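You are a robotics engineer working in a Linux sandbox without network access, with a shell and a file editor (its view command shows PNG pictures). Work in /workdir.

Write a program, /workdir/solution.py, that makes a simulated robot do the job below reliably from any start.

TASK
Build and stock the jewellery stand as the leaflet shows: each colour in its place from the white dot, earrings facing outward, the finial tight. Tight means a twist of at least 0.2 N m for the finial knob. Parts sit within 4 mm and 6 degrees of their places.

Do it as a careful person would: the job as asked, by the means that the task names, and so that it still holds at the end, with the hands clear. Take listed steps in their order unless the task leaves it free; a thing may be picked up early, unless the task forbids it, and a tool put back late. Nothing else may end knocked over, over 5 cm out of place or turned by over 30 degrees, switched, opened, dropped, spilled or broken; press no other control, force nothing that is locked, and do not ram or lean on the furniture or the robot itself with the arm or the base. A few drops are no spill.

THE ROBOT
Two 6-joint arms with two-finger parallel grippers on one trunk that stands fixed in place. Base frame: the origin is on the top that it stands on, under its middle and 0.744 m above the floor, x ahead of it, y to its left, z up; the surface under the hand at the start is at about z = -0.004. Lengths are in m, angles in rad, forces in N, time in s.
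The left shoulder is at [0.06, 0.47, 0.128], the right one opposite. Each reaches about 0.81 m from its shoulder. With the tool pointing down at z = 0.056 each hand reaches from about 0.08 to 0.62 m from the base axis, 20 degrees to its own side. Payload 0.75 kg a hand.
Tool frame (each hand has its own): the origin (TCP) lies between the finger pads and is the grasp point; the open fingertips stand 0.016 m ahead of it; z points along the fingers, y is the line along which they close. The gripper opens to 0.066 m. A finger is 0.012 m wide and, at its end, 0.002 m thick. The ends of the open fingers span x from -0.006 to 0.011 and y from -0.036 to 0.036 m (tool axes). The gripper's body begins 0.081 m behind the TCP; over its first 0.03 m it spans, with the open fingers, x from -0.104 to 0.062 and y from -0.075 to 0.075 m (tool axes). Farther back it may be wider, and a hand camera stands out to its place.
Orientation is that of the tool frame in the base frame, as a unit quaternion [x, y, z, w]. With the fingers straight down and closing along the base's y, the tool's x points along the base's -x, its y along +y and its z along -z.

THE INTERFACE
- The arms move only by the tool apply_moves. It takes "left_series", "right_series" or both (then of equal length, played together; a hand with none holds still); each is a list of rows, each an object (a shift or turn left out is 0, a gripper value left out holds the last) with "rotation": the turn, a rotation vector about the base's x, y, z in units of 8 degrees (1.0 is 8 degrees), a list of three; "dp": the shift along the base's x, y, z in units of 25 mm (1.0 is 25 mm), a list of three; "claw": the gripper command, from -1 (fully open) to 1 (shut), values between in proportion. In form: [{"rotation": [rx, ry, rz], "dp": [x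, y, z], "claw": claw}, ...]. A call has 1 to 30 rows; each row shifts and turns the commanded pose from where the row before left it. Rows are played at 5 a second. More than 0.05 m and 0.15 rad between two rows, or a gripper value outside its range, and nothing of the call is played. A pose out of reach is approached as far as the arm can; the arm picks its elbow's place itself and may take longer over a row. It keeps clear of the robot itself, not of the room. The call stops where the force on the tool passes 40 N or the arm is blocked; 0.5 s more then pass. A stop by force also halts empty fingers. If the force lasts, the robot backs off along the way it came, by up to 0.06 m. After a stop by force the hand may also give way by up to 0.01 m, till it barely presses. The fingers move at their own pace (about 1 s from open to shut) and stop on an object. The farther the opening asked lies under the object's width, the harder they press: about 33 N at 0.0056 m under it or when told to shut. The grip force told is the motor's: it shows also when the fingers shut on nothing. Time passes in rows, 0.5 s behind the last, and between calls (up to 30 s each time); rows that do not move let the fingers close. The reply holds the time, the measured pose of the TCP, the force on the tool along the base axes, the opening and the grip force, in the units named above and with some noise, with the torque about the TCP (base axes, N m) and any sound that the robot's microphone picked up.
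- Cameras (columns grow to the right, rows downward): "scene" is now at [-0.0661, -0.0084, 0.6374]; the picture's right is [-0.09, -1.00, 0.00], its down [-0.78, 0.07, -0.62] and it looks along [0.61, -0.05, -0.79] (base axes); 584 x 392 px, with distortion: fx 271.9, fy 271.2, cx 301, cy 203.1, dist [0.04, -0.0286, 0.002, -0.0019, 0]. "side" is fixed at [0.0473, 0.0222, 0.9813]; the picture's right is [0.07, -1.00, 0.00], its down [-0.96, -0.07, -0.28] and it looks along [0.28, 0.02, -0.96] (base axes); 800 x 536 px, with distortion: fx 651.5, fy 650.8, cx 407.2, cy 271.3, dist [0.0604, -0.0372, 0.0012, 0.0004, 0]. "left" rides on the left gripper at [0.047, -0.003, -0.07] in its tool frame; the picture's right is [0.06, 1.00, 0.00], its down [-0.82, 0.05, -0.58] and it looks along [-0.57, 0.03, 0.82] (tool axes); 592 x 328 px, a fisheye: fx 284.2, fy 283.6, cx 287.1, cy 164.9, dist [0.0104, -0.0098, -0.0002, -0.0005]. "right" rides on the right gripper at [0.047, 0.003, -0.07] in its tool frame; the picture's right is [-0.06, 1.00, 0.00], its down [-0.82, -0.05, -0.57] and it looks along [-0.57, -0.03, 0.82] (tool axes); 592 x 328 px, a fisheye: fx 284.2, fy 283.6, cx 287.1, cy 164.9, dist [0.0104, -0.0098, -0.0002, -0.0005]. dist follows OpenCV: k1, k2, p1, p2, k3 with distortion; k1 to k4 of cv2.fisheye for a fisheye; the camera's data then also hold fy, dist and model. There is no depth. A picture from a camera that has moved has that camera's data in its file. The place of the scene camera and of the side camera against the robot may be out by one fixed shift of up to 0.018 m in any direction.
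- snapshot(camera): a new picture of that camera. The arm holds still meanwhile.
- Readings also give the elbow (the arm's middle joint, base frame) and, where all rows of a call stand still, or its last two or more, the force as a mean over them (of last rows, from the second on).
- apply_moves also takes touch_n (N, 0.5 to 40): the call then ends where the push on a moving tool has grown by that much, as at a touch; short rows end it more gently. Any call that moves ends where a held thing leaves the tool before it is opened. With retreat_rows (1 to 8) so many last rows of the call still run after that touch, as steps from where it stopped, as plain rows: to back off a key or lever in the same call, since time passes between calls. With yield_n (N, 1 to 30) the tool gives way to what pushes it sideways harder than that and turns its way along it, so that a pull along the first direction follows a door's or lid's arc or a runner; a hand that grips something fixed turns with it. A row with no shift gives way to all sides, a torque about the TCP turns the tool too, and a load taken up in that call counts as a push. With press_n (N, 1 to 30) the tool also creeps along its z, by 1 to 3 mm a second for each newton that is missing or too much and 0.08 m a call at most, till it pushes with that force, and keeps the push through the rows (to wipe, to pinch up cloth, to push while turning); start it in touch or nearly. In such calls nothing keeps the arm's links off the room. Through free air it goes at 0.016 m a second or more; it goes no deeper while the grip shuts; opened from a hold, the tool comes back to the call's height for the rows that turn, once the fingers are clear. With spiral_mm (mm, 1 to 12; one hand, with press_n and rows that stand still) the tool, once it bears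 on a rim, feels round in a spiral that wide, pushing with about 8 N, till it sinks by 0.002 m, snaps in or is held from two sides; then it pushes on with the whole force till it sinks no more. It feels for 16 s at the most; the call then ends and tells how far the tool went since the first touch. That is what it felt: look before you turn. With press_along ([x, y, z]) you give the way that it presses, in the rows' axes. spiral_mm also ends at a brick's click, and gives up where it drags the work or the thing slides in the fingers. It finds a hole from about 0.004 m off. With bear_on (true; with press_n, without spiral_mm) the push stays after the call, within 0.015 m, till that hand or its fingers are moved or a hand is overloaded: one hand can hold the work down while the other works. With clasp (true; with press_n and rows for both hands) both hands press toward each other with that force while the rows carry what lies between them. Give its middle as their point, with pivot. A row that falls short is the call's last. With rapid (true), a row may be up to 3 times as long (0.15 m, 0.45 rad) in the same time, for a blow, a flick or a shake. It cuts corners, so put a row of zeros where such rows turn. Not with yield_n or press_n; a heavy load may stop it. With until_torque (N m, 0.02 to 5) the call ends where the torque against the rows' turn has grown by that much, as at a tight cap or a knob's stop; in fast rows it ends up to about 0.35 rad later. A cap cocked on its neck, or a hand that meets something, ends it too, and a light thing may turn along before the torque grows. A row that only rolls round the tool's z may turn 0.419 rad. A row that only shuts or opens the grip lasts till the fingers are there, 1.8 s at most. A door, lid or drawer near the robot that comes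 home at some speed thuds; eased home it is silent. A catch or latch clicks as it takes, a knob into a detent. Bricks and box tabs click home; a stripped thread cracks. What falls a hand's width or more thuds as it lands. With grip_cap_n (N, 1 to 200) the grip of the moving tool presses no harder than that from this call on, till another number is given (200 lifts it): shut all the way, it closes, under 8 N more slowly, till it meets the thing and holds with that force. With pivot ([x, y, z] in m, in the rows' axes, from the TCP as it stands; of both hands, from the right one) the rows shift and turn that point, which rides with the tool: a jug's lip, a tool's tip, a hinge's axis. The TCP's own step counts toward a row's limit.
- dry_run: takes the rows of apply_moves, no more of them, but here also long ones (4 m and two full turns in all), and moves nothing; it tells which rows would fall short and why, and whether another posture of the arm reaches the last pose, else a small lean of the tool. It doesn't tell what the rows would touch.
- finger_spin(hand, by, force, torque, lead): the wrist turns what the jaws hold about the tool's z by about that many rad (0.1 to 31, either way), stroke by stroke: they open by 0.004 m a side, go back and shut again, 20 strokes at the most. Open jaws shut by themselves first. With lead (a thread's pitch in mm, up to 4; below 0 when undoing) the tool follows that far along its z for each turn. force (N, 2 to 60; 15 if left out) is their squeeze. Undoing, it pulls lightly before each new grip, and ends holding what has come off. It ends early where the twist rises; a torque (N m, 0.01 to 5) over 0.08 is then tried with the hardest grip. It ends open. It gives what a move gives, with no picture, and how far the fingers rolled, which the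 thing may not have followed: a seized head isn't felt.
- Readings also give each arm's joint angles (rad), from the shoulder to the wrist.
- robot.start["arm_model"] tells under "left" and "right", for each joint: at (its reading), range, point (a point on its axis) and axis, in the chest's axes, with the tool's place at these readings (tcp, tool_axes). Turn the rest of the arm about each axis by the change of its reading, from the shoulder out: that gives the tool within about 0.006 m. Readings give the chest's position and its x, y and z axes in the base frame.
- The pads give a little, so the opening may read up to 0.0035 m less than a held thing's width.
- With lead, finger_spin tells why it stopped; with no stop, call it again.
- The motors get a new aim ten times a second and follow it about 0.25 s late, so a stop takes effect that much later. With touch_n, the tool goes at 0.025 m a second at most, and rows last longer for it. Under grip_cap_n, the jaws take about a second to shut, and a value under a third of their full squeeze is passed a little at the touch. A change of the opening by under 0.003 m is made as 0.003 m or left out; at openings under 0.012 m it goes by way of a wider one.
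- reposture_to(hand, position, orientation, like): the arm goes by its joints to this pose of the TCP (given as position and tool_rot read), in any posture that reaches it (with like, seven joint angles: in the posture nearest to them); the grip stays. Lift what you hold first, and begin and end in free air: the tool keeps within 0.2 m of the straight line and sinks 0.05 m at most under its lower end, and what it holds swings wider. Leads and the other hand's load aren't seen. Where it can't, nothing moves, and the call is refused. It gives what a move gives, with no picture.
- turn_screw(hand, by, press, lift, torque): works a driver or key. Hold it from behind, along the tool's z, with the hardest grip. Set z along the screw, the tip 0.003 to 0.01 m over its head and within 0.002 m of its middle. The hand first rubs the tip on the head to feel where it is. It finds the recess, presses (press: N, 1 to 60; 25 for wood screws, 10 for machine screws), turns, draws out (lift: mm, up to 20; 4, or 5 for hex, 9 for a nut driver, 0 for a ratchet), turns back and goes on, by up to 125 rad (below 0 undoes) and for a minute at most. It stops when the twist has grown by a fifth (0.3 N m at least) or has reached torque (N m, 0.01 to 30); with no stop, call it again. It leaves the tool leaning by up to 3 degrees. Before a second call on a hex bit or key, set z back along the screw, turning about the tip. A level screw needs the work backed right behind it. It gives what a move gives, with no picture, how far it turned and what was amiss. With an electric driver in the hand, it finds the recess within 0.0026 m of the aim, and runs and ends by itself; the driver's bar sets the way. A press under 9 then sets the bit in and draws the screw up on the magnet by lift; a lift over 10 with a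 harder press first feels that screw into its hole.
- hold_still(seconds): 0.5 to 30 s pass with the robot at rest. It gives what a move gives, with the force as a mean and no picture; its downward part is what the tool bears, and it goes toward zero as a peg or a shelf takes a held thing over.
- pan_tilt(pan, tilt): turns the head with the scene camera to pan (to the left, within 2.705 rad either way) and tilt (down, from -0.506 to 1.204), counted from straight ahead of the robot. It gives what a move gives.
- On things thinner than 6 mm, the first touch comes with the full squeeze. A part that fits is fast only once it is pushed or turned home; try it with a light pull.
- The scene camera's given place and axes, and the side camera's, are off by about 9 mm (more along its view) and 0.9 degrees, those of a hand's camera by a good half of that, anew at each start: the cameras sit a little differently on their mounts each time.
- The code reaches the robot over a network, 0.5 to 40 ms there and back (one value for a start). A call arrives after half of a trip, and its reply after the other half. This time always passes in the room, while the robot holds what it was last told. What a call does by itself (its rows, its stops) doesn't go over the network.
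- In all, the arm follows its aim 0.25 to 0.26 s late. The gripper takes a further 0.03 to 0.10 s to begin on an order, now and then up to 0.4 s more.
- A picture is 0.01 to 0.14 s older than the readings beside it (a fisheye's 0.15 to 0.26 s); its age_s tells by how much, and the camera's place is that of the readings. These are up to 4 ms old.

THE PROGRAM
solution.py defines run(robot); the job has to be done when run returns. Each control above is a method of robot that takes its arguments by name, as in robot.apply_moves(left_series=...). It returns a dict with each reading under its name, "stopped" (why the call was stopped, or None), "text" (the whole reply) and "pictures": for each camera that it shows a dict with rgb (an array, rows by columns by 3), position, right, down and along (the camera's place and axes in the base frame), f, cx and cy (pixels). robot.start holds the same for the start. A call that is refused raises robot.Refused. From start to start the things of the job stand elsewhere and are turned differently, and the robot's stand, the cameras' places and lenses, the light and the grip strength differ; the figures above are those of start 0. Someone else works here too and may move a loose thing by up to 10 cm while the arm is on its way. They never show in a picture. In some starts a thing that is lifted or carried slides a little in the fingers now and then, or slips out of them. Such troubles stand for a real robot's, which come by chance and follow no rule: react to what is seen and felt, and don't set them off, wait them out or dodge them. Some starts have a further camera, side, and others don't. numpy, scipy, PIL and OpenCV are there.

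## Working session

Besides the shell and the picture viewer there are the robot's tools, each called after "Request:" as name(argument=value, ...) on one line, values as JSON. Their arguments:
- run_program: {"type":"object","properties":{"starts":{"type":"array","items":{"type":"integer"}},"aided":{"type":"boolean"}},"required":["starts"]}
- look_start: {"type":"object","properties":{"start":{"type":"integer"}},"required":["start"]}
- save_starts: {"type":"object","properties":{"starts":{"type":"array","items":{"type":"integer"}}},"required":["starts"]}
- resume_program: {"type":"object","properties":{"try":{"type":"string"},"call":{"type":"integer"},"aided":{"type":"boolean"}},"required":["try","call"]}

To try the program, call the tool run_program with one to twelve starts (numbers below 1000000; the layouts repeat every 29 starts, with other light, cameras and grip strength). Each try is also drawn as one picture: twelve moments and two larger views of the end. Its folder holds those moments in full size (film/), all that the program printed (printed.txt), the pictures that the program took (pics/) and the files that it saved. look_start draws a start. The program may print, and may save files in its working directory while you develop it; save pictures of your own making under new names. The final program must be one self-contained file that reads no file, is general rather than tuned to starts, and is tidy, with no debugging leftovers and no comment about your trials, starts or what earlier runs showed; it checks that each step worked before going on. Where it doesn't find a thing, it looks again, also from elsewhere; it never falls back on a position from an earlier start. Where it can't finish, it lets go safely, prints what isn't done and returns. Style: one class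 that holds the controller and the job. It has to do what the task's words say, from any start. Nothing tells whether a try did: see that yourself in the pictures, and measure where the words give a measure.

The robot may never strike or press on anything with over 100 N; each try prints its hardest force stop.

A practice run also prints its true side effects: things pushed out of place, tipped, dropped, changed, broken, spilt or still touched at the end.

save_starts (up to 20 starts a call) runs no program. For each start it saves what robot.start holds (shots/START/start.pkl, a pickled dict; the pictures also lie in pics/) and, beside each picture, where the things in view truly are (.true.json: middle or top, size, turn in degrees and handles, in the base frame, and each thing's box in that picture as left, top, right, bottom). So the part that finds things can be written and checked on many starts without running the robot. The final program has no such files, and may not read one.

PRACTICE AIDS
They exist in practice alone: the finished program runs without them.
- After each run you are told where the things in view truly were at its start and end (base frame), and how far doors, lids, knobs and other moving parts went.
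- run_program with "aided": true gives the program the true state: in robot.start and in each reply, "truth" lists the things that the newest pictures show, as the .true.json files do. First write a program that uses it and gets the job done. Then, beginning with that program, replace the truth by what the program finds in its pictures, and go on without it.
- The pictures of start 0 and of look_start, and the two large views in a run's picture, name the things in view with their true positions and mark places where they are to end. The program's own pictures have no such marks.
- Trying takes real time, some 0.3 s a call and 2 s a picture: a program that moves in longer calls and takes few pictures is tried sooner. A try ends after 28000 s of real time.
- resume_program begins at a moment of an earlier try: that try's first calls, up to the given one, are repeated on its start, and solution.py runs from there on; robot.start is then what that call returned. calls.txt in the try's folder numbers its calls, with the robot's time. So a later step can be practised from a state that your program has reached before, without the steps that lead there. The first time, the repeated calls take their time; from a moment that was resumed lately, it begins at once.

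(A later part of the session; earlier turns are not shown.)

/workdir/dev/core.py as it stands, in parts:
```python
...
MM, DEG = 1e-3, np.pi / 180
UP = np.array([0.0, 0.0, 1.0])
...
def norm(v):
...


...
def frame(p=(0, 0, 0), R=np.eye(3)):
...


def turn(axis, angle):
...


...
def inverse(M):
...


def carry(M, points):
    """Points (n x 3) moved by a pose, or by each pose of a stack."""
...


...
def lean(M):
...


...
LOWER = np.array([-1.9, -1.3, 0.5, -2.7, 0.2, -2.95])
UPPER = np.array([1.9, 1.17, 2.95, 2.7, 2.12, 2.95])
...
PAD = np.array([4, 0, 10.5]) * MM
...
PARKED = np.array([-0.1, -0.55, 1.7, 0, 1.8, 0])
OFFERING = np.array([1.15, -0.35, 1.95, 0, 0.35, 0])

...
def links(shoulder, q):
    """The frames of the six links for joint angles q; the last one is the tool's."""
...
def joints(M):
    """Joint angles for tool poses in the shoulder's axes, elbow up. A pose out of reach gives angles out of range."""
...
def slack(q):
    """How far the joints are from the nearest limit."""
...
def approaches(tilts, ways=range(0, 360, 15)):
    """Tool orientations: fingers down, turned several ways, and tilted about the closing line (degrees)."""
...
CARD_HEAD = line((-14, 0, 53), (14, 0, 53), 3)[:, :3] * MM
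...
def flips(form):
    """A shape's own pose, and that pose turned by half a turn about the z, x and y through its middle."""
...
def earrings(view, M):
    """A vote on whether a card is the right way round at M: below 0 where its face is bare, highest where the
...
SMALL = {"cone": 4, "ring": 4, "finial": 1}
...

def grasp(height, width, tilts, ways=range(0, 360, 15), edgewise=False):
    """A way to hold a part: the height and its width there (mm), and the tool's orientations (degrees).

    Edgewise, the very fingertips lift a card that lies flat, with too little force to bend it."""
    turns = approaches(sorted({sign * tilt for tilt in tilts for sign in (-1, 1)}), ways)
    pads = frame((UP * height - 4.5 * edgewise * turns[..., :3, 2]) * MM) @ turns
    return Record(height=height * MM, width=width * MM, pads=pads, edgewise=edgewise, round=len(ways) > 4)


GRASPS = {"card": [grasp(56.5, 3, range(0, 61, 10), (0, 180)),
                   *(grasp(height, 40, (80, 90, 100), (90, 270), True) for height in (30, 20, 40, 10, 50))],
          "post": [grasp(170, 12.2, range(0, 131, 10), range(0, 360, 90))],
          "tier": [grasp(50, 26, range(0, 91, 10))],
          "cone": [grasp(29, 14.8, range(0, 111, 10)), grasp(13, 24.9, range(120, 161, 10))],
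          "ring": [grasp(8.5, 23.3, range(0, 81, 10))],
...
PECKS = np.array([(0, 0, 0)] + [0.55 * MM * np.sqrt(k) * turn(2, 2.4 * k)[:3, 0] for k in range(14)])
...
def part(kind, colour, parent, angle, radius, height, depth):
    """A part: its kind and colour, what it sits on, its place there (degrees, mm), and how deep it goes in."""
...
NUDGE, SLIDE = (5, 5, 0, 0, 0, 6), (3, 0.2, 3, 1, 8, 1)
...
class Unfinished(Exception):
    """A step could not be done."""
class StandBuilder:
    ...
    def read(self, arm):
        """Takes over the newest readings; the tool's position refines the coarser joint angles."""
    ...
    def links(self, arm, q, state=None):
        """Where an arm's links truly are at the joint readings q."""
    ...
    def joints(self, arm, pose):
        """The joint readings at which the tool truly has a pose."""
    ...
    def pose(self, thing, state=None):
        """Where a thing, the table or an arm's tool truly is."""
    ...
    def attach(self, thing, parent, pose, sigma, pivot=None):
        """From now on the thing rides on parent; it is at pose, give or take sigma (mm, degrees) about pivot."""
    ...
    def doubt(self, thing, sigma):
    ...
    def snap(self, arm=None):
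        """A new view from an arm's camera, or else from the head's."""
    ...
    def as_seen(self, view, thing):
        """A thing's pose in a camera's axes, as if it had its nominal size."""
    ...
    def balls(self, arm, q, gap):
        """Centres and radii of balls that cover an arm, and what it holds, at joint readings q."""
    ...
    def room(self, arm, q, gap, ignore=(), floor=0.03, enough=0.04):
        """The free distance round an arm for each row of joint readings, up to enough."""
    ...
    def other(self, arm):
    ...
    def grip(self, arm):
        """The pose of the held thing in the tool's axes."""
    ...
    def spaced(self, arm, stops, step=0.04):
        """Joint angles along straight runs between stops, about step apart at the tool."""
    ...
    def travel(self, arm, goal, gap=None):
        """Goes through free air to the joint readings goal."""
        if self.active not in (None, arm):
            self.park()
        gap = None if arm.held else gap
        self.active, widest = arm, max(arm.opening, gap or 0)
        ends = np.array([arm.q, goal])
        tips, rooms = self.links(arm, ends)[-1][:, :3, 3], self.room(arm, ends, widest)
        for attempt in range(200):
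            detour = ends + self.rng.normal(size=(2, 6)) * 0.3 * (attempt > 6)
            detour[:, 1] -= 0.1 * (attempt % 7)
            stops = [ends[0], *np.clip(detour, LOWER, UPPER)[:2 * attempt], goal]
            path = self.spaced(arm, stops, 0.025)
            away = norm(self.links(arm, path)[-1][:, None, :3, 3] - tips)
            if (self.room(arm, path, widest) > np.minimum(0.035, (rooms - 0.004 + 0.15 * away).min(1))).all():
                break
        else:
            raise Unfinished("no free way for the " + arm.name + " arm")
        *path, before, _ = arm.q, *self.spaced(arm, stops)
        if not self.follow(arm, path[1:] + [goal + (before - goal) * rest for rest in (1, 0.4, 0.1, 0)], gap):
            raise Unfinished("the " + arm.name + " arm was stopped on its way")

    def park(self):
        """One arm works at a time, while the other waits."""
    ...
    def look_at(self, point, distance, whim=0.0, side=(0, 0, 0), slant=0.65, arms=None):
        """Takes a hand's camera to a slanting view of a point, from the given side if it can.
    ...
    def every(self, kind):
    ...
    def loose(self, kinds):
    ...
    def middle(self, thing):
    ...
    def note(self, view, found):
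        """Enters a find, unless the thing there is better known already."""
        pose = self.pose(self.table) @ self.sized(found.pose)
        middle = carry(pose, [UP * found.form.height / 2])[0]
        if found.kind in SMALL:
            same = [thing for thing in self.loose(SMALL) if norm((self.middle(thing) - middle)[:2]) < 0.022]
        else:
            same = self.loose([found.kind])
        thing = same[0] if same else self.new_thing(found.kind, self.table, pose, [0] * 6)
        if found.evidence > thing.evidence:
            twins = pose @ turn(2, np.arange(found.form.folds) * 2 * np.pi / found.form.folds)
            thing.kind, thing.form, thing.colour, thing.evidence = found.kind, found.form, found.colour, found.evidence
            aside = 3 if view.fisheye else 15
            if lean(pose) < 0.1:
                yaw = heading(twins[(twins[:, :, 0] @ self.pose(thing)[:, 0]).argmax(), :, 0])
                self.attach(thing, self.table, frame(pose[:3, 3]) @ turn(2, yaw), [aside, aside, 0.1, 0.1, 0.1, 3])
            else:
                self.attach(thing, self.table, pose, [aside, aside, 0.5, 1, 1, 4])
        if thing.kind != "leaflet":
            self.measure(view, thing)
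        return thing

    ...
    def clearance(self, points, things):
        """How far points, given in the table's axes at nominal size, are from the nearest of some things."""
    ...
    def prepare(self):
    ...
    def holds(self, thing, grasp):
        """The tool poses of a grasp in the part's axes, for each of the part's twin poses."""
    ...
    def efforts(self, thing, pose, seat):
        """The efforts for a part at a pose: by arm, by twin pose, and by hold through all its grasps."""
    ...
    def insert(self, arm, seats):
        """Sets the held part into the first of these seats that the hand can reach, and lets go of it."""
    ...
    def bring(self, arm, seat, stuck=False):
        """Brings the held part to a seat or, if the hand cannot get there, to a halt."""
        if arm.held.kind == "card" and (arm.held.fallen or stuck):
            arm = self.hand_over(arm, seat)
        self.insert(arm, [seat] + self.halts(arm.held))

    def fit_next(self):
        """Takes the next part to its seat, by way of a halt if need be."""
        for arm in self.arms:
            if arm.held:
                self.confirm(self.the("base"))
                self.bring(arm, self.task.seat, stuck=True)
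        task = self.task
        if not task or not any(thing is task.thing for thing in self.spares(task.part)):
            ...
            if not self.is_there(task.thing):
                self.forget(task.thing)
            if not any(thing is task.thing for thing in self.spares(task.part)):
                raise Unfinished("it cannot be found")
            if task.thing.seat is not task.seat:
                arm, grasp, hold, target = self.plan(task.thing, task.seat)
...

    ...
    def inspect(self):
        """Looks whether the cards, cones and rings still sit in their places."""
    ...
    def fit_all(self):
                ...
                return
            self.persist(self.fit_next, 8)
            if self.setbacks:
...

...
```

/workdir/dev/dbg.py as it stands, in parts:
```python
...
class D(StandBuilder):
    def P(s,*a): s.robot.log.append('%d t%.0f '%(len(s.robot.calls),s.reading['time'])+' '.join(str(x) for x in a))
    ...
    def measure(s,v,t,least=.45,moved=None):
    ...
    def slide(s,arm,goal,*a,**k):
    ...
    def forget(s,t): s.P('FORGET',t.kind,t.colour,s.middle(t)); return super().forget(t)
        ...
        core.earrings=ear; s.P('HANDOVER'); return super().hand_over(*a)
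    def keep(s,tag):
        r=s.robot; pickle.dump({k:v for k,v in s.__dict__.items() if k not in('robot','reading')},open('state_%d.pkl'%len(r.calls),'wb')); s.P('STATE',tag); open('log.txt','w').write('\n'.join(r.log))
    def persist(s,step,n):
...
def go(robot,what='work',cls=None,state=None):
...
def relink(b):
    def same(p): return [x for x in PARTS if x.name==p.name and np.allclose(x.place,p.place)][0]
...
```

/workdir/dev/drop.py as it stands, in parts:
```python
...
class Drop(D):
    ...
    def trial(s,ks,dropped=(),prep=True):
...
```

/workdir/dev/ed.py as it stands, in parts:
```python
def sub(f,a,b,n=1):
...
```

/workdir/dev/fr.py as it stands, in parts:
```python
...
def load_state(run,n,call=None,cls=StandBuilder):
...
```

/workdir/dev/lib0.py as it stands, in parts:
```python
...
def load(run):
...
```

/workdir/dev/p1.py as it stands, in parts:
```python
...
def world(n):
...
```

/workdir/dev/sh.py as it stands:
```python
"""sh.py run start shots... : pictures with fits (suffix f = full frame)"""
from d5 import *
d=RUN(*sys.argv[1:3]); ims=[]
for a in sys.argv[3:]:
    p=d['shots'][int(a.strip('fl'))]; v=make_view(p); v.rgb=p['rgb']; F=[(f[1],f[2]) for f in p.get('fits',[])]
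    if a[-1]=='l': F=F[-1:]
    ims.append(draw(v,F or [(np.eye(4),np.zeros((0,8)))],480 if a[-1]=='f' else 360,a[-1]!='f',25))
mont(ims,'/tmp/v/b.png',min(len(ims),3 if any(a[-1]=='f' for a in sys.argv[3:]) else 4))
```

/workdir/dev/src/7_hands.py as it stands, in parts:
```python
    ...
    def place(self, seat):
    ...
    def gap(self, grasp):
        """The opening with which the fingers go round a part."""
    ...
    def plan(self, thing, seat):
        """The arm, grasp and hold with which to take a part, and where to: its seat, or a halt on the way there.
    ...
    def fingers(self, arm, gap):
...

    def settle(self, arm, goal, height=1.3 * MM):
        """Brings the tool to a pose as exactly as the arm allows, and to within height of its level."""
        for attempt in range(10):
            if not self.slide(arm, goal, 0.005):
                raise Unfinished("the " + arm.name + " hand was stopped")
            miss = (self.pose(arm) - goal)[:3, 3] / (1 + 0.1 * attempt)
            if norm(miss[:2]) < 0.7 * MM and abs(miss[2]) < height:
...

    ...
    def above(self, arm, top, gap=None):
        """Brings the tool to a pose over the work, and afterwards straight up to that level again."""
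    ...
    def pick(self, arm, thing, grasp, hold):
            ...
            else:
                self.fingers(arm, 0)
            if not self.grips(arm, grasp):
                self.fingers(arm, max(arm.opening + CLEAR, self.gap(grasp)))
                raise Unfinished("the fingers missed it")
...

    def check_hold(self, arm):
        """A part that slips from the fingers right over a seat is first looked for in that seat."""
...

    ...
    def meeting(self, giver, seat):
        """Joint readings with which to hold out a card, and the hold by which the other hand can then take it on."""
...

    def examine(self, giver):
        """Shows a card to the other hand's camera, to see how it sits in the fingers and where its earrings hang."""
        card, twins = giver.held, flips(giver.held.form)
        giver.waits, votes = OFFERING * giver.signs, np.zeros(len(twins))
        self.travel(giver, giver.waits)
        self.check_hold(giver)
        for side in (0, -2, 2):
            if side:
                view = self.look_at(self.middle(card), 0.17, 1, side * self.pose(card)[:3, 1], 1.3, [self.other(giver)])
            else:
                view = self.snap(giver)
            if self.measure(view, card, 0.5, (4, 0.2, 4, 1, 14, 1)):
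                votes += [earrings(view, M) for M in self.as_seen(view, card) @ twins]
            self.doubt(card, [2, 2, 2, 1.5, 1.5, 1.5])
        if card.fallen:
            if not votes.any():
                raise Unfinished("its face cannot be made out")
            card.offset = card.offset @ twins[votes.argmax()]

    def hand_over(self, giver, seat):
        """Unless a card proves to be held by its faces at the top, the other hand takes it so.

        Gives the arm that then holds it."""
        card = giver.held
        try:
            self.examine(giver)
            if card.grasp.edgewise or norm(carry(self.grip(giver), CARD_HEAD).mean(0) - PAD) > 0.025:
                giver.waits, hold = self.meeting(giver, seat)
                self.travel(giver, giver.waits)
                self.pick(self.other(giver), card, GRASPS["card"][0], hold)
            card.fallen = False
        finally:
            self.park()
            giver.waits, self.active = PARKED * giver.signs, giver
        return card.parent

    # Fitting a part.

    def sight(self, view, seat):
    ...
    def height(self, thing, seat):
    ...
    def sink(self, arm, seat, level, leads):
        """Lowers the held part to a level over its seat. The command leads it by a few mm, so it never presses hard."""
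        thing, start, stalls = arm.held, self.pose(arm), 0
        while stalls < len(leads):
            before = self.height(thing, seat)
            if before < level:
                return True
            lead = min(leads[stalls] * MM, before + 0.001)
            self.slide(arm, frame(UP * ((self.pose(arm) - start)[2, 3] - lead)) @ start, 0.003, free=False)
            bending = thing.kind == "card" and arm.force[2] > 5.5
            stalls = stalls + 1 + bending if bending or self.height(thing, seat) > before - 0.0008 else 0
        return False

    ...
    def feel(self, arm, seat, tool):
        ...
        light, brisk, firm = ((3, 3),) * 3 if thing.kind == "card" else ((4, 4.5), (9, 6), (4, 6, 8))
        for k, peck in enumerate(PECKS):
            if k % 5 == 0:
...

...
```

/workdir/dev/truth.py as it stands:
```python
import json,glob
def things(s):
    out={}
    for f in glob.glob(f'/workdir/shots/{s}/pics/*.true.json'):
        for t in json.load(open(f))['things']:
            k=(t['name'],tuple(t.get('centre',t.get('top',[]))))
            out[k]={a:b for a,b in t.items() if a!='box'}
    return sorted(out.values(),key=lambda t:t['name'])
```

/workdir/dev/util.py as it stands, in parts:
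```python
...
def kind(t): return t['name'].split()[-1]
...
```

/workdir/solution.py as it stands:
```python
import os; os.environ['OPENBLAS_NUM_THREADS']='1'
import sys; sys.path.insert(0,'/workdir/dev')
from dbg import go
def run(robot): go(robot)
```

```bash
cd /workdir/dev; python - <<'E'
from fr import *
from dbg import relink
b,d=load_state('037',110,444); relink(b)
for k in range(437,444):
    c=d['calls'][k]
    if c[0]!='snapshot': s=[x for x in c[1] if 'series' in x][0]; a=s[:-7]; print(k,s,len(c[1][s]),c[2][a+'_position'],c[2][a+'_joint angles'],c[3][-30:])
t=b.task.thing; print(b.pose(t)[:3,3]*1e3, b.pose(b.arms[0])[:3,3]*1e3, b.scale)
for k in (115,116):
  for x in d['shots'][k]['truth']:
    if kind(x)=='cone': print(k,x['centre'],x['tilt'])
b,d=load_state('037',30,694); relink(b)
arm=b.arms[1]; G=[]
def tr(arm,goal,gap=None): G.append(goal); raise KeyError
b.travel=tr
try: b.insert(arm,[b.task.seat])
except KeyError: pass
ends=np.array([arm.q,G[0]]); print(ends,b.room(arm,ends,arm.opening)*1e3); print(b.links(arm,ends)[-1][:,:3,2:])
for k in (0,3,6):
    det=ends.copy(); det[:,1]-=.1*k; p=b.spaced(arm,[ends[0],*np.clip(det,LOWER,UPPER),ends[1]],.025); print((b.room(arm,p,arm.opening)*1e3).round(0))
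E
python sh.py 037 110 115f 116f 117f
```

```text
437 right_series 19 [0.1386, -0.0787, 0.113] [1.459, 0.403, 0.0, 1.443, -0.175, 1.621, 2.524] vey/look_at/travel/follow/play
439 right_series 22 [0.2647, -0.49, 0.3437] [-0.101, -0.546, 0.0, 1.689, 0.003, 1.808, 0.003] travel/park/travel/follow/play
440 left_series 30 [0.1648, -0.1143, 0.0799] [1.377, 0.799, 0.0, 0.834, 0.051, 1.319, -0.225] /pick/above/travel/follow/play
441 left_series 3 [0.1648, -0.1144, 0.0799] [1.377, 0.799, 0.0, 0.834, 0.051, 1.318, -0.225] /pick/above/travel/follow/play
443 left_series 5 [0.1648, -0.1136, 0.0714] [1.377, 0.799, 0.0, 0.862, 0.051, 1.292, -0.225] t/pick/above/slide/follow/play
[ 164.48 -113.22   -6.57] [ 163.7  -118.11   74.3 ] 0.9476598694720566
115 [0.425, -0.314, 0.016] 0
115 [0.235, 0.072, 0.121] 0
115 [0.164, -0.111, 0.016] 0
115 [0.313, 0.042, 0.121] 0
116 [0.425, -0.314, 0.016] 0
116 [0.235, 0.072, 0.121] 0
116 [0.181, -0.136, 0.002] 103
116 [0.313, 0.042, 0.121] 0
[[ 0.92  0.36  1.62  0.04  1.39  0.15]
 [ 1.43  0.6   0.85 -0.11  1.64 -2.24]] [ 9.48 29.28]
[[[-0.13  0.3 ]
  [-0.13 -0.15]
  [-0.98  0.07]]

 [[ 0.14  0.15]
  [ 0.09  0.06]
  [-0.99  0.18]]]
[ 9. 12. 15. 18. 21. 24. 27. 30. 33. 36. 38. 28. 17.  8. -0. -5. -6. -2.  5. 12.  5.  0.  0.  0.  0.  0.  0. -4. -5.  1.  2.  5. 10. 16. 22. 29. 29.]
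[ 33.  40.  40.  40.  40.  40.  40.  40.  40.  40.  40.  40.  40.  40.  40.  40.  40.  40.  40.  40.  40.  40.  40.  40.  40.  40.  40.  40.  40.  40.  36.  30.  23.  16.   9.   2.  -5. -11. -18.
 -25. -20. -12.  -2.  10.  23.  33.  29.]
[ 33.  40.  40.  40.  40.  40.  40.  40.  40.  40.  40.  40.  40.  40.  40.  40.  40.  40.  40.  40.  40.  40.  40.  40.  40.  40.  40.  39.  32.  25.  19.  14.   9.   6.   3.   0.  -2.  -3.  -3.
  -3.  -3.  -4. -12. -19. -22. -21. -17. -24. -27. -26. -22. -15.  -6.   7.  21.  33.  29.]
```

View /tmp/v/b.png

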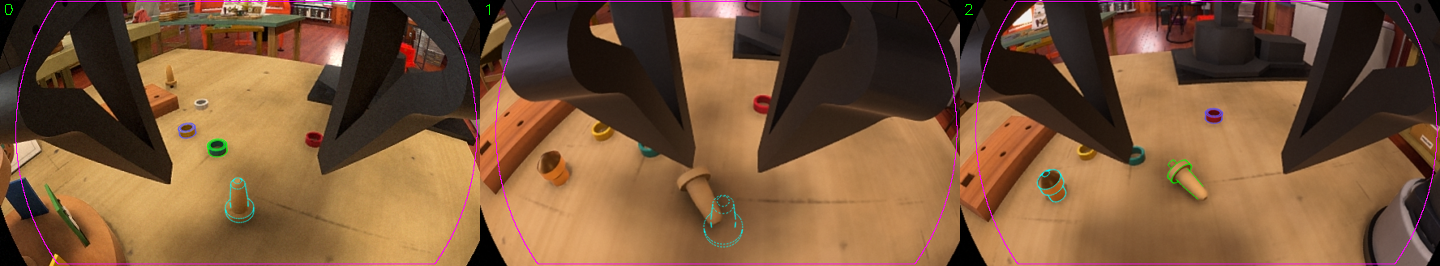

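```bash
cd /workdir/dev; ls ../shots | sort -n | tr '\n' ' '; cat ed.py; sed -i 's/th.fitted=True; b.to_do=.*/th.fitted=pt/' p1.py; python - <<'E'
from p1 import *
import os
for n in sorted(map(int,os.listdir('/workdir/shots'))):
    b=world(n); o=[]
    for t in b.every('cone'):
        if lean(b.pose(t))>1:
            c=b.clearance(carry(inverse(b.pose(b.table)),[b.middle(t)])/b.scale,[x for x in b.things if x is not t])[0]
            o.append('%.0fmm e%.1f'%(c*1e3,b.efforts(t,b.pose(t),None).min()))
    if o: print(n,n%29,o)
E
```

```text
0 1 2 3 4 5 6 7 8 9 10 11 12 13 14 15 16 17 18 19 20 21 22 23 24 25 26 27 28 29 30 31 32 33 34 35 36 37 38 39 92 96 97 100 101 102 103 104 105 106 107 108 109 110 111 112 113 114 115 116 def sub(f,a,b,n=1):
    import glob
    f=glob.glob('/workdir/dev/src/'+f+'_*')[0]
    t=open(f).read(); assert a in t,(f,a); open(f,'w').write(t.replace(a,b) if n==0 else t.replace(a,b,n))
5 5 ['74mm e1.3']
9 9 ['71mm e1.2']
10 10 ['14mm e5.5']
16 16 ['47mm e1.2']
19 19 ['21mm e1.2']
20 20 ['62mm e1.3']
23 23 ['10mm e2.5']
24 24 ['72mm e1.2']
27 27 ['49mm e1.3']
28 28 ['30mm e1.3', '142mm e1.3']
34 5 ['74mm e1.3']
38 9 ['71mm e1.2']
39 10 ['14mm e5.1']
92 5 ['74mm e1.3']
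96 9 ['71mm e1.2']
97 10 ['14mm e5.4']
103 16 ['47mm e1.2']
106 19 ['21mm e1.2']
107 20 ['62mm e1.3']
110 23 ['10mm e2.5']
111 24 ['73mm e1.2']
114 27 ['49mm e1.3']
115 28 ['30mm e1.3', '142mm e1.3']
```

```bash
cd /workdir/dev; python p1.py 10 39 97 23; python - <<'E'
from fr import *
from dbg import relink
b,d=load_state('037',97,360); relink(b)
C=b.every('cone')
b.things=[t for t in b.things if t is not C[2]]; t=C[1]; ALL=b.things
def ef(): return b.efforts(t,b.pose(t),None).min((1,2)).round(1)
for k in ('card','tier','block','base','sign'):
    b.things=[x for x in ALL if x.kind!=k]; print(k,ef())
b.things=ALL
def lengthwise(h,w,shallow):
    turns=approaches((90,))@turn(2,np.array([-90,90])*DEG)
    pads=frame((UP*h-shallow*turns[...,:3,2])*MM)@turns
    return Record(height=h*MM,width=w*MM,pads=pads,edgewise=False,round=False)
G=GRASPS['cone'][:]
for g in (lengthwise(25,50,0),lengthwise(25,50,2),lengthwise(25,50,3),grasp(40,12.5,range(0,111,10)),grasp(5,7.6,range(60,161,10))):
    GRASPS['cone']=G+[g]; e=b.efforts(t,b.pose(t),None)[...,33:]; print(e.min((1,2)),np.isfinite(e).sum())
GRASPS['cone']=G
for c in (.013,.008,.005): core.CLEAR=c; print(c,ef())
E
```

```text
10 poR4 coR6 riR2uL0 8s
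39 poR4 coR6 riR2uL0 8s
97 poR4 coR6 riR2uL0 8s
23 coR6 6s
card [inf inf]
tier [inf inf]
block [inf inf]
base [16.1  5.1]
sign [inf inf]
[inf inf] 0
[inf inf] 0
[inf inf] 0
[inf inf] 0
[  inf 17.43] 14
0.013 [inf inf]
0.008 [inf inf]
0.005 [inf inf]
```

```bash
cd /workdir/dev; python - <<'E'
from fr import *
from dbg import relink
b,d=load_state('037',97,360); relink(b)
C=b.every('cone')
b.things=[t for t in b.things if t is not C[2]]; t=C[1]; ALL=b.things
print(b.scale,b.pose(b.table)[2,3],b.middle(t)*1e3,carry(b.pose(t),t.form.edges[:,:3]*b.scale)[:,2].min(), RESTS['cone'][1][1]@[0,0,.025,1]*1e3)
def lengthwise(h,w,shallow):
    turns=approaches((90,))@turn(2,np.array([-90,90])*DEG)
    pads=frame((UP*h-shallow*turns[...,:3,2])*MM)@turns
    return Record(height=h*MM,width=w*MM,pads=pads,edgewise=False,round=False)
arm=b.arms[1]
for sh in (3,4.5):
  g=lengthwise(25,50,sh); T=b.pose(t)@b.holds(t,g); q=b.joints(arm,T); ok=(slack(q)>0)&(T[...,2,2]<0)
  for M,qq in zip(T[ok],q[ok]):
    c,r=b.balls(arm,qq,b.gap(g)); print(M[:3,2],'table %.1f'%((c[:,2]-r-b.pose(b.table)[2,3]).min()*1e3),'room %.1f'%(1e3*b.room(arm,qq[None],b.gap(g),[t],floor=-.007)[0]))
E
```

```text
0.968453239583454 -0.006522914990029787 [409.99  24.45   3.87] -0.005989007948264175 [   0.      0.     10.17 1000.  ]
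```

```bash
cd /workdir/dev; cat > /tmp/x1.py <<'E'
from fr import *
from dbg import relink
b,d=load_state('037',97,360); relink(b)
C=b.every('cone')
b.things=[t for t in b.things if t is not C[2]]; t=C[1]; ALL=b.things
def lengthwise(h,w,shallow):
    turns=approaches((90,))@turn(2,np.array([-90,90])*DEG)
    pads=frame((UP*h-shallow*turns[...,:3,2])*MM)@turns
    return Record(height=h*MM,width=w*MM,pads=pads,edgewise=False,round=False)
for arm,g in ((b.arms[0],lengthwise(25,50,4)),(b.arms[1],GRASPS['cone'][0])):
  T=b.pose(t)@b.holds(t,g); q=b.joints(arm,T); ok=(slack(q)>0)&(T[...,2,2]<0)&(abs(T[...,2,1])<.4)
  for M,qq in zip(T[ok],q[ok]):
    c,r=b.balls(arm,qq,b.gap(g)); print(arm.name,M[:3,2],'%.2f'%slack(qq),'table %.1f'%((c[:,2]-r-b.pose(b.table)[2,3]).min()*1e3),'room %.1f'%(1e3*b.room(arm,qq[None],b.gap(g),[t],floor=-.007)[0]))
E
PYTHONPATH=. python /tmp/x1.py | head -40
```

```text
Traceback (most recent call last):
  File "/tmp/x1.py", line 1, in <module>
    from fr import *
  File "/workdir/dev/fr.py", line 2, in <module>
    from d5 import *
  File "/workdir/dev/d5.py", line 1, in <module>
    from util import *
  File "/workdir/dev/util.py", line 1, in <module>
    import pickle,core
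  File "/workdir/dev/core.py", line 11, in <module>
    import cv2
ModuleNotFoundError: No module named 'cv2'
```

```bash
cd /workdir/dev; echo $PYTHONPATH; python - < /tmp/x1.py | head -50
```

```text
left [ 0.3  -0.66 -0.69] 0.02 table -0.3 room -37.4
left [ 0.3  -0.66 -0.69] 0.01 table 0.1 room -40.0
left [ 0.15 -0.51 -0.85] 0.32 table 0.6 room -32.4
left [ 0.15 -0.51 -0.85] 0.21 table 0.8 room -32.4
left [-0.01 -0.33 -0.94] 0.47 table 1.5 room -15.0
left [-0.17 -0.13 -0.98] 0.24 table 2.4 room -10.7
right [ 0.11  0.08 -0.99] 0.18 table 4.1 room -21.6
right [-0.03  0.28 -0.96] 0.27 table 0.5 room -3.0
right [ 0.26 -0.11 -0.96] 0.05 table 0.6 room -23.9
right [ 0.11  0.08 -0.99] 0.10 table 4.2 room -22.6
right [-0.18  0.18 -0.97] 0.02 table 0.7 room -3.0
right [-0.03  0.28 -0.96] 0.00 table 0.6 room -3.4
```

```bash
cd /workdir/dev; cat drop.py sol_lowdrop.py; for d in ../runs/033_start*; do echo == $d; grep -h "TROUBLE\|FALLEN\|DROP\|HANDOVER" $d/log.txt | sed 's/ t[0-9]* / /; s/  */ /g' | awk '{k=$0; sub(/^[0-9]+ /,"",k); if (k!=last) print; last=k}' | cut -c1-90 | head -24; done
```

```text
from dbg import *
class Drop(D):
    drop=False
    def follow(s,arm,path,*a,**k):
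        if s.drop and arm.held and ('pick/above/slide' if s.inlift else 'insert/above/travel') in s.robot.where():
            s.drop=False; f=np.random.default_rng(int(1e6*s.scale)+len(s.robot.calls)).uniform(*((.4,1.3) if s.inlift else (0,.35) if s.low else (.1,1))); n=max(1,int((len(path)-3)*f)); C=[q-droop(q) for q in path]
            C+=C[-1:]*5; s.play(arm,C[:n]); s.P('DROP',arm.held.kind,arm.held.colour,'%.2f'%f,s.middle(arm.held))
            s.play(arm,C[n:n+2]+C[n+1:n+2],arm.opening+(.005 if s.low else .012)); s.at=s.middle(arm.held); s.check_hold(arm)
        return super().follow(arm,path,*a,**k)
    low=False; want=None
    @property
    def to_do(s): return [p for p in super().to_do if s.want is None or p is s.want]
    def trial(s,ks,dropped=(),prep=True):
        if prep: s.prepare()
        for k in ks:
            s.want=PARTS[k]; s.task=None; s.drop=k in dropped; s.inlift=s.low and s.rng.random()<.6
            try: s.persist(s.fit_next,6); print('OK',PARTS[k].name)
            except Unfinished:
                print('FAIL',PARTS[k].name)
                if any(a.held for a in s.arms): break
        s.park()
import os; os.environ['OPENBLAS_NUM_THREADS']='1'
import sys; sys.path.insert(0,'/workdir/dev')
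from drop import *
class X(Drop):
    low=True
    def job(s): K=range(6); s.trial(K,K); s.inspect(); s.park()
def run(robot): go(robot,'job',X)
== ../runs/033_start68
100 DROP card green 0.17 [0.36 0.31 0.08]
101 TROUBLE green card it slipped from the fingers
116 FALLEN green card [0.38 0.23 0.01] tilt 90
146 HANDOVER
170 TROUBLE green card the hand cannot bring it there
== ../runs/033_start69
104 DROP card green 1.20 [0.28 0.25 0.05]
105 TROUBLE green card it slipped from the fingers
119 FALLEN green card [0.29 0.27 0.02] tilt 2
136 FALLEN green card [0.29 0.27 0.02] tilt 1
154 TROUBLE green card it cannot be found
168 FALLEN green card [0.29 0.27 0.07] tilt 178
178 HANDOVER
334 DROP card blue 0.22 [0.3 0.35 0.12]
335 TROUBLE blue card it slipped from the fingers
348 FALLEN blue card [0.33 0.37 0. ] tilt 89
350 TROUBLE blue card neither hand can bring it there
369 DROP card purple 0.08 [0.22 0.31 0.09]
370 TROUBLE purple card it slipped from the fingers
382 FALLEN purple card [0.28 0.31 0.06] tilt 130
409 HANDOVER
537 DROP card yellow 0.04 [0.22 0.38 0.08]
538 TROUBLE yellow card it slipped from the fingers
550 FALLEN yellow card [0.22 0.39 0.03] tilt 118
556 TROUBLE yellow card the left hand was stopped
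594 DROP card orange 0.80 [0.23 0.25 0.04]
595 TROUBLE orange card it slipped from the fingers
610 FALLEN orange card [0.24 0.26 0.07] tilt 176
620 HANDOVER
688 DROP card red 0.25 [0.27 0.32 0.09]
== ../runs/033_start71
128 DROP card green 0.79 [0.25 0.21 0.03]
129 TROUBLE green card it slipped from the fingers
143 FALLEN green card [0.27 0.22 0.06] tilt 177
153 HANDOVER
192 DROP card blue 1.02 [0.22 0.34 0.04]
193 TROUBLE blue card it slipped from the fingers
205 FALLEN blue card [0.23 0.37 0.02] tilt 48
234 HANDOVER
462 TROUBLE blue card it does not go in
== ../runs/033_start72
126 DROP card green 0.52 [0.3 0.2 0.03]
127 TROUBLE green card it slipped from the fingers
142 FALLEN green card [0.3 0.21 0.08] tilt 178
158 FALLEN green card [0.3 0.21 0.08] tilt 177
172 FALLEN green card [0.31 0.21 0.08] tilt 178
186 FALLEN green card [0.3 0.21 0.08] tilt 179
200 TROUBLE green card it cannot be found
214 FALLEN green card [0.3 0.21 0.07] tilt 178
226 HANDOVER
294 DROP card blue 0.61 [0.22 0.32 0.04]
295 TROUBLE blue card it slipped from the fingers
309 FALLEN blue card [0.23 0.34 0.02] tilt 2
324 FALLEN blue card [0.22 0.33 0.07] tilt 177
335 HANDOVER
380 DROP card purple 0.34 [0.24 0.18 0.12]
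381 TROUBLE purple card it slipped from the fingers
396 FALLEN purple card [0.21 0.18 0. ] tilt 89
427 HANDOVER
648 TROUBLE purple card it does not go in
786 TROUBLE purple card it did not stay in its place
802 FALLEN purple card [ 0.29 -0. 0.05] tilt 105
804 TROUBLE purple card neither hand can bring it there
821 DROP card yellow 0.65 [0.18 0.3 0.04]
822 TROUBLE yellow card it slipped from the fingers
```

```bash
cd /workdir/dev; rm -rf src_ctx8; cp -r src src_ctx8; python - <<'E'
from ed import sub
sub('7','''so it never presses hard."""
        thing, start, stalls = arm.held, self.pose(arm), 0
        while stalls < len(leads):''','''so it never presses hard.

        Where the hand stalls and feels no force, it is the joints' friction that holds it."""
        thing, start, stalls, sticks = arm.held, self.pose(arm), 0, 0
        while stalls < len(leads) and sticks < 6:''')
sub('7','''before + 0.001)
''','''before + 0.001) + sticks * 0.5 * MM
''')
sub('7','''            stalls = stalls + 1 + bending if bending or self.height(thing, seat) > before - 0.0008 else 0
''','''            if self.height(thing, seat) < before - 0.0008 and not bending:
                stalls, sticks = 0, sticks // 2
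            elif arm.force[2] > 3.3:
                stalls += 1 + bending
            else:
                sticks += 1
''')
sub('7','''        """Brings the tool to a pose as exactly as the arm allows, and to within height of its level."""
        for attempt in range(10):''','''        """Brings the tool, or the foot of what it holds, to a pose as exactly as the arm allows."""
        foot = (self.grip(arm) if arm.held else frame())[:, 3]
        for attempt in range(10):''')
sub('7','miss = (self.pose(arm) - goal)[:3, 3] / (1','miss = (self.pose(arm) - goal) @ foot / (1')
sub('7','for k, peck in enumerate(PECKS):','for k, peck in enumerate(PECKS[:5 + 5 * self.setbacks]):')
sub('7','''    def settle(self''','''    def clamp(self, arm, thing, grasp, hold):
        """Shuts the fingers on a part. Where they meet the hooks on a card, they take it nearer to its top."""
        self.fingers(arm, 0)
        if thing.kind == "card" and arm.opening > grasp.width + 0.0005:
            self.fingers(arm, self.gap(grasp))
            self.settle(arm, self.pose(thing) @ frame(UP * 0.002) @ hold, 0.7 * MM)
            self.fingers(arm, 0)

    def settle(self''')
sub('7','''            else:
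                self.fingers(arm, 0)
            if not self.grips''','''            else:
                self.clamp(arm, thing, grasp, hold)
            if not self.grips''')
sub('7','''    def check_hold(self''','''    def pushes(self, thing):
        """Tracks on which the fingertips can push a thing, each with the room that it then gains."""
        table, others = self.pose(self.table)[:3, 3], [t for t in self.things if t is not thing]
        points = carry(self.pose(thing), thing.form.edges[:, :3] * self.scale)
        middle = points.mean(0)
        for axes in turn(2, np.arange(24) * 15 * DEG)[:, :3, :3]:
            along, aside, up = ((points - middle) @ axes).T
            moved = points + np.outer([0, 0.01, 0.025, 0.04], axes[:, 0])[:, None]
            free = np.minimum(self.clearance((moved - table) / self.scale, others), 0.03)
            for level in {0, up[np.argmin(along + abs(aside))]} if free.min() > free[0].min() - 0.002 else ():
                level = max(level + 0.002, table[2] + 0.006 - middle[2])
                track = np.array([(-0.012, 0, 0.04), (-0.012, 0, 0), (0.01, 0, 0), (0.035, 0, 0)])
                yield middle + (track + [along.min(), 0, level]) @ axes.T, free[1:].mean() - 0.2 * level

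    def nudge(self, thing):
        """Pushes a thing that the fingers cannot get round a little way aside."""
        turns, options = approaches((-30, -15, 0, 15, 30), range(0, 360, 30)).reshape(-1, 4, 4), []
        for track, gain in self.pushes(thing):
            tools = frame(track[:, None] + UP * abs(turns[:, 2, :1]) * 0.003) @ turns @ frame(-PAD)
            for arm in self.arms:
                q = self.joints(arm, tools)
                able = (slack(q).min(0) > 0.05) & (abs(q[-1] - q[0]).max(-1) < 0.9)
                rooms = self.room(arm, q[:, able], 0, [thing], floor=-0.007, enough=0.007).min(0)
                options += [(gain + room + 0.002 * self.rng.random(), arm, poses)
                            for room, poses in zip(rooms, tools[:, able].swapaxes(0, 1)) if room > 0]
        if not options:
            raise Unfinished("neither hand can get at it")
        _, arm, (top, start, _, end) = max(options, key=lambda option: option[0])
        with self.above(arm, top, 0):
            self.settle(arm, start)
            self.slide(arm, end, 0.003, free=False)
        self.attach(thing, self.table, end @ inverse(start) @ self.pose(thing), NUDGE)
        self.forget(thing)

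    def check_hold(self''')
sub('8','''                self.forget(task.thing)
''','''                self.forget(task.thing)
            elif not task.thing.seat and self.efforts(task.thing, self.pose(task.thing), None).min() == np.inf:
                self.nudge(task.thing)
''')
sub('8','self.persist(self.fit_next, 8)','self.persist(self.fit_next, 10)')
sub('8','''if arm.held.kind == "card" and (arm.held.fallen or stuck):''','''if stuck or arm.held.kind == "card" and arm.held.fallen:''')
t=open('src/7_hands.py').read()
a=t.index('    def examine('); b=t.index('    # Fitting a part.')
t=t[:a]+'''    def examine(self, giver):
        """Shows a part to the other hand's camera, to see how it sits in the fingers and where any earrings hang."""
        thing, twins = giver.held, flips(giver.held.form)
        giver.waits, votes = (OFFERING if thing.kind == "card" else SHOWING) * giver.signs, np.zeros(len(twins))
        self.travel(giver, giver.waits)
        self.check_hold(giver)
        for side in np.outer((0, -2, 2), self.pose(thing)[:3, 1]):
            if side.any():
                view = self.look_at(self.middle(thing), 0.14 + thing.form.height / 2, 1, side, 1.3, [self.other(giver)])
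            else:
                view = self.snap(giver)
            if self.measure(view, thing, 0.5, (4, 0.2, 4, 3, 14, 1)):
                votes += [earrings(view, M) for M in self.as_seen(view, thing) @ twins]
            self.doubt(thing, [2, 2, 2, 1.5, 1.5, 1.5])
        if thing.kind == "card" and thing.fallen:
            if not votes.any():
                raise Unfinished("its face cannot be made out")
            thing.offset = thing.offset @ twins[votes.argmax()]

    def hand_over(self, giver, seat):
        """Examines a held part. Unless a card is held by its faces at the top, the other hand takes it so.

        Gives the arm that then holds it."""
        thing = giver.held
        try:
            self.examine(giver)
            astray = norm(carry(self.grip(giver), CARD_HEAD).mean(0) - PAD) > 0.025
            if thing.kind == "card" and (thing.grasp.edgewise or astray):
                giver.waits, hold = self.meeting(giver, seat)
                self.travel(giver, giver.waits)
                self.pick(self.other(giver), thing, GRASPS["card"][0], hold)
            thing.fallen = False
        finally:
            self.park()
            giver.waits, self.active = PARKED * giver.signs, giver
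        return thing.parent

'''+t[b:]
open('src/7_hands.py','w').write(t)
sub('1','''OFFERING = np''','''SHOWING = np.array([1.15, -0.15, 1.35, 0, 1.9, 0])
OFFERING = np''')
sub('5','''        for attempt in range(200):
            detour = ends + self.rng.normal(size=(2, 6)) * 0.3 * (attempt > 6)
            detour[:, 1] -= 0.1 * (attempt % 7)
            stops = [ends[0], *np.clip(detour, LOWER, UPPER)[:2 * attempt], goal]
            path = self.spaced(arm, stops, 0.025)
            away = norm(self.links(arm, path)[-1][:, None, :3, 3] - tips)
            if (self.room(arm, path, widest) > np.minimum(0.035, (rooms - 0.004 + 0.15 * away).min(1))).all():
                break
        else:
            raise Unfinished("no free way for the " + arm.name + " arm")
        *path, before, _ = arm.q, *self.spaced(arm, stops)
''','''
        def is_free(a, b):
            run = self.spaced(arm, [a, b], 0.025)
            away = norm(self.links(arm, run)[-1][:, None, :3, 3] - tips)
            return (self.room(arm, run, widest) > np.minimum(0.035, (rooms - 0.004 + 0.15 * away).min(1))).all()

        bends = ends
        for attempt in range(1, 400):
            if is_free(*bends):
                break
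            detour = ends + self.rng.normal(size=(2, 6)) * 0.3 * (attempt > 6)
            detour[:, 1] -= 0.1 * (attempt % 7)
            bends = [new if is_free(end, new) else old for end, old, new in zip(ends, bends, detour.clip(LOWER, UPPER))]
        else:
            raise Unfinished("no free way for the " + arm.name + " arm")
        bends = [bend for bend, end in zip(bends, ends) if (bend != end).any()]
        *path, before, _ = arm.q, *self.spaced(arm, [arm.q, *bends, goal])
''')
sub('6','''            same = [thing for thing in self.loose(SMALL) if norm((self.middle(thing) - middle)[:2]) < 0.022]
''','''            same = [thing for thing in self.loose(SMALL)
                    if norm((self.middle(thing) - middle)[:2]) < (0.03 if thing.kind == found.kind == "cone" else 0.022)]
''')
sub('6','''        thing = same[0] if same else''','''        self.things = [t for t in self.things if all(t is not double for double in same[1:])]
        thing = same[0] if same else''')
sub('3z','''edgewise=False):
    """A way to hold a part: the height and its width there (mm), and the tool's orientations (degrees).

    Edgewise, the very fingertips lift a card that lies flat, with too little force to bend it."""
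    turns = approaches(sorted({sign * tilt for tilt in tilts for sign in (-1, 1)}), ways)
    pads = frame((UP * height - 4.5 * edgewise * turns[..., :3, 2]) * MM) @ turns''','''corner=0, edgewise=False):
    """A way to hold a part: the height and its width there (mm), and the tool's orientations (degrees).

    With corner, tilted fingers hold it higher up, so that their corners reach no lower than upright ones.
    Edgewise, the very fingertips lift a card that lies flat, with too little force to bend it."""
    turns = approaches(sorted({sign * tilt for tilt in tilts for sign in (-1, 1)}), ways)
    heights = height + corner * abs(turns[..., 2, :1] * turns[..., 2, 2:3])
    pads = frame((UP * heights - 4.5 * edgewise * turns[..., :3, 2]) * MM) @ turns''')
sub('3z','range(0, 61, 10), (0, 180)),','range(0, 61, 10), (0, 180), corner=4.8),')
sub('3z','(90, 270), True)','(90, 270), edgewise=True)')
sub('3z','''grasp(13, 24.9, range(120, 161, 10))],''','''grasp(13, 24.9, range(120, 161, 10)),
                   grasp(3, 7.6, range(100, 161, 10))],''')
E
./build.sh; cat > /tmp/x2.py <<'E'
from fr import *
from dbg import relink
b,d=load_state('037',97,360); relink(b)
print(links(b.arms[0].shoulder,SHOWING*b.arms[0].signs)[-1][:3,2:].T)
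C=b.every('cone')
b.things=[t for t in b.things if t is not C[2]]; t=C[1]
print(b.efforts(t,b.pose(t),None).min(1)[1,33:])
a,g,h,tg=b.plan(t,b.task.seat); print(a.name,g.height,np.arccos(-h[2,2])/DEG,tg is b.task.seat,tg.place[:3,2:].T, b.room(a,b.joints(a,b.pose(t)@h)[None],b.gap(g),[t],floor=-.007),(b.pose(t)@h)[:3,1:3].T)
@contextmanager
def ab(arm,top,gap): print(arm.name,b.joints(arm,top),top[:3,:3].T.ravel()); yield
b.above=ab; b.settle=b.slide=lambda a,g,*x,**k: print((g@frame(PAD))[:3,3]*1e3)
t0=time.time(); b.nudge(t); print(time.time()-t0)
b,d=load_state('037',30,694); relink(b)
def fo(arm,path,*a,**k): print(len(path),'%.1fs'%(time.time()-t0),end='; '); raise KeyError
b.follow=fo
for k in range(8):
    t0=time.time()
    try: b.insert(b.arms[1],[b.task.seat])
    except KeyError: pass
    except Unfinished as e: print(e)
E
python - < /tmp/x2.py
```

```text
[[ 0.02 -0.04 -1.  ]
 [ 0.18  0.19  0.34]]
[21.72 21.86 21.07 16.6  15.77 16.16 16.96   inf   inf 19.81 16.9  24.67   inf   inf]
right 0.003 100.00000000000001 False [[-0.8   0.56 -0.22]
 [ 0.27 -0.18  0.02]] [0.] [[-0.43  0.76  0.49]
 [-0.3   0.39 -0.87]]
right [0.83 0.81 0.97 0.42 0.97 2.18] [ 0.    0.87  0.5   1.   -0.    0.    0.    0.5  -0.87]
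[435.03  50.5    8.44]
[401.79  17.27   8.44]
0.7389557361602783
28 0.3s; 28 0.5s; 34 0.5s; 49 0.4s; 26 0.9s; 30 1.5s; 43 0.6s; 28 0.3s; 
```

```bash
cd /workdir/dev; cat > sol_mix.py <<'E'
import os; os.environ['OPENBLAS_NUM_THREADS']='1'
import sys; sys.path.insert(0,'/workdir/dev')
from drop import *
class X(Drop):
    def job(s):
        s.prepare()
        for k in range(6): s.low=k%3!=2; s.trial([k],[k],False)
        s.inspect(); s.park()
class Stuck(D):
    seen=()
    def feel(s,arm,*a):
        if arm.held.kind not in s.seen: s.seen+=(arm.held.kind,); raise Unfinished('test')
        return super().feel(arm,*a)
def which(robot):
    import glob
    for f in glob.glob('/workdir/runs/037_start*/data.pkl'):
        if int(f.split('start')[1].split('/')[0]) in (97,60,92):
            st=pickle.load(open(f,'rb'))['start']
            if all(st[k]==robot.start[k] for k in ('left_position','right_position','left_wrist_force')): return int(f.split('start')[1].split('/')[0])
def run(robot):
    n=which(robot); print(n)
    if n: go(robot,'work',Stuck if n==92 else D)
    else: go(robot,'job',X)
E
python - <<'E'
t=open('/workdir/dev/dbg.py').read()
t=t.replace("    def keep(s,tag):","    def nudge(s,t): s.P('NUDGE',t.kind,s.middle(t)); return super().nudge(t)\n    def keep(s,tag):")
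open('/workdir/dev/dbg.py','w').write(t)
E
cp sol_mix.py ../solution.py
```

```text
(no output)
```

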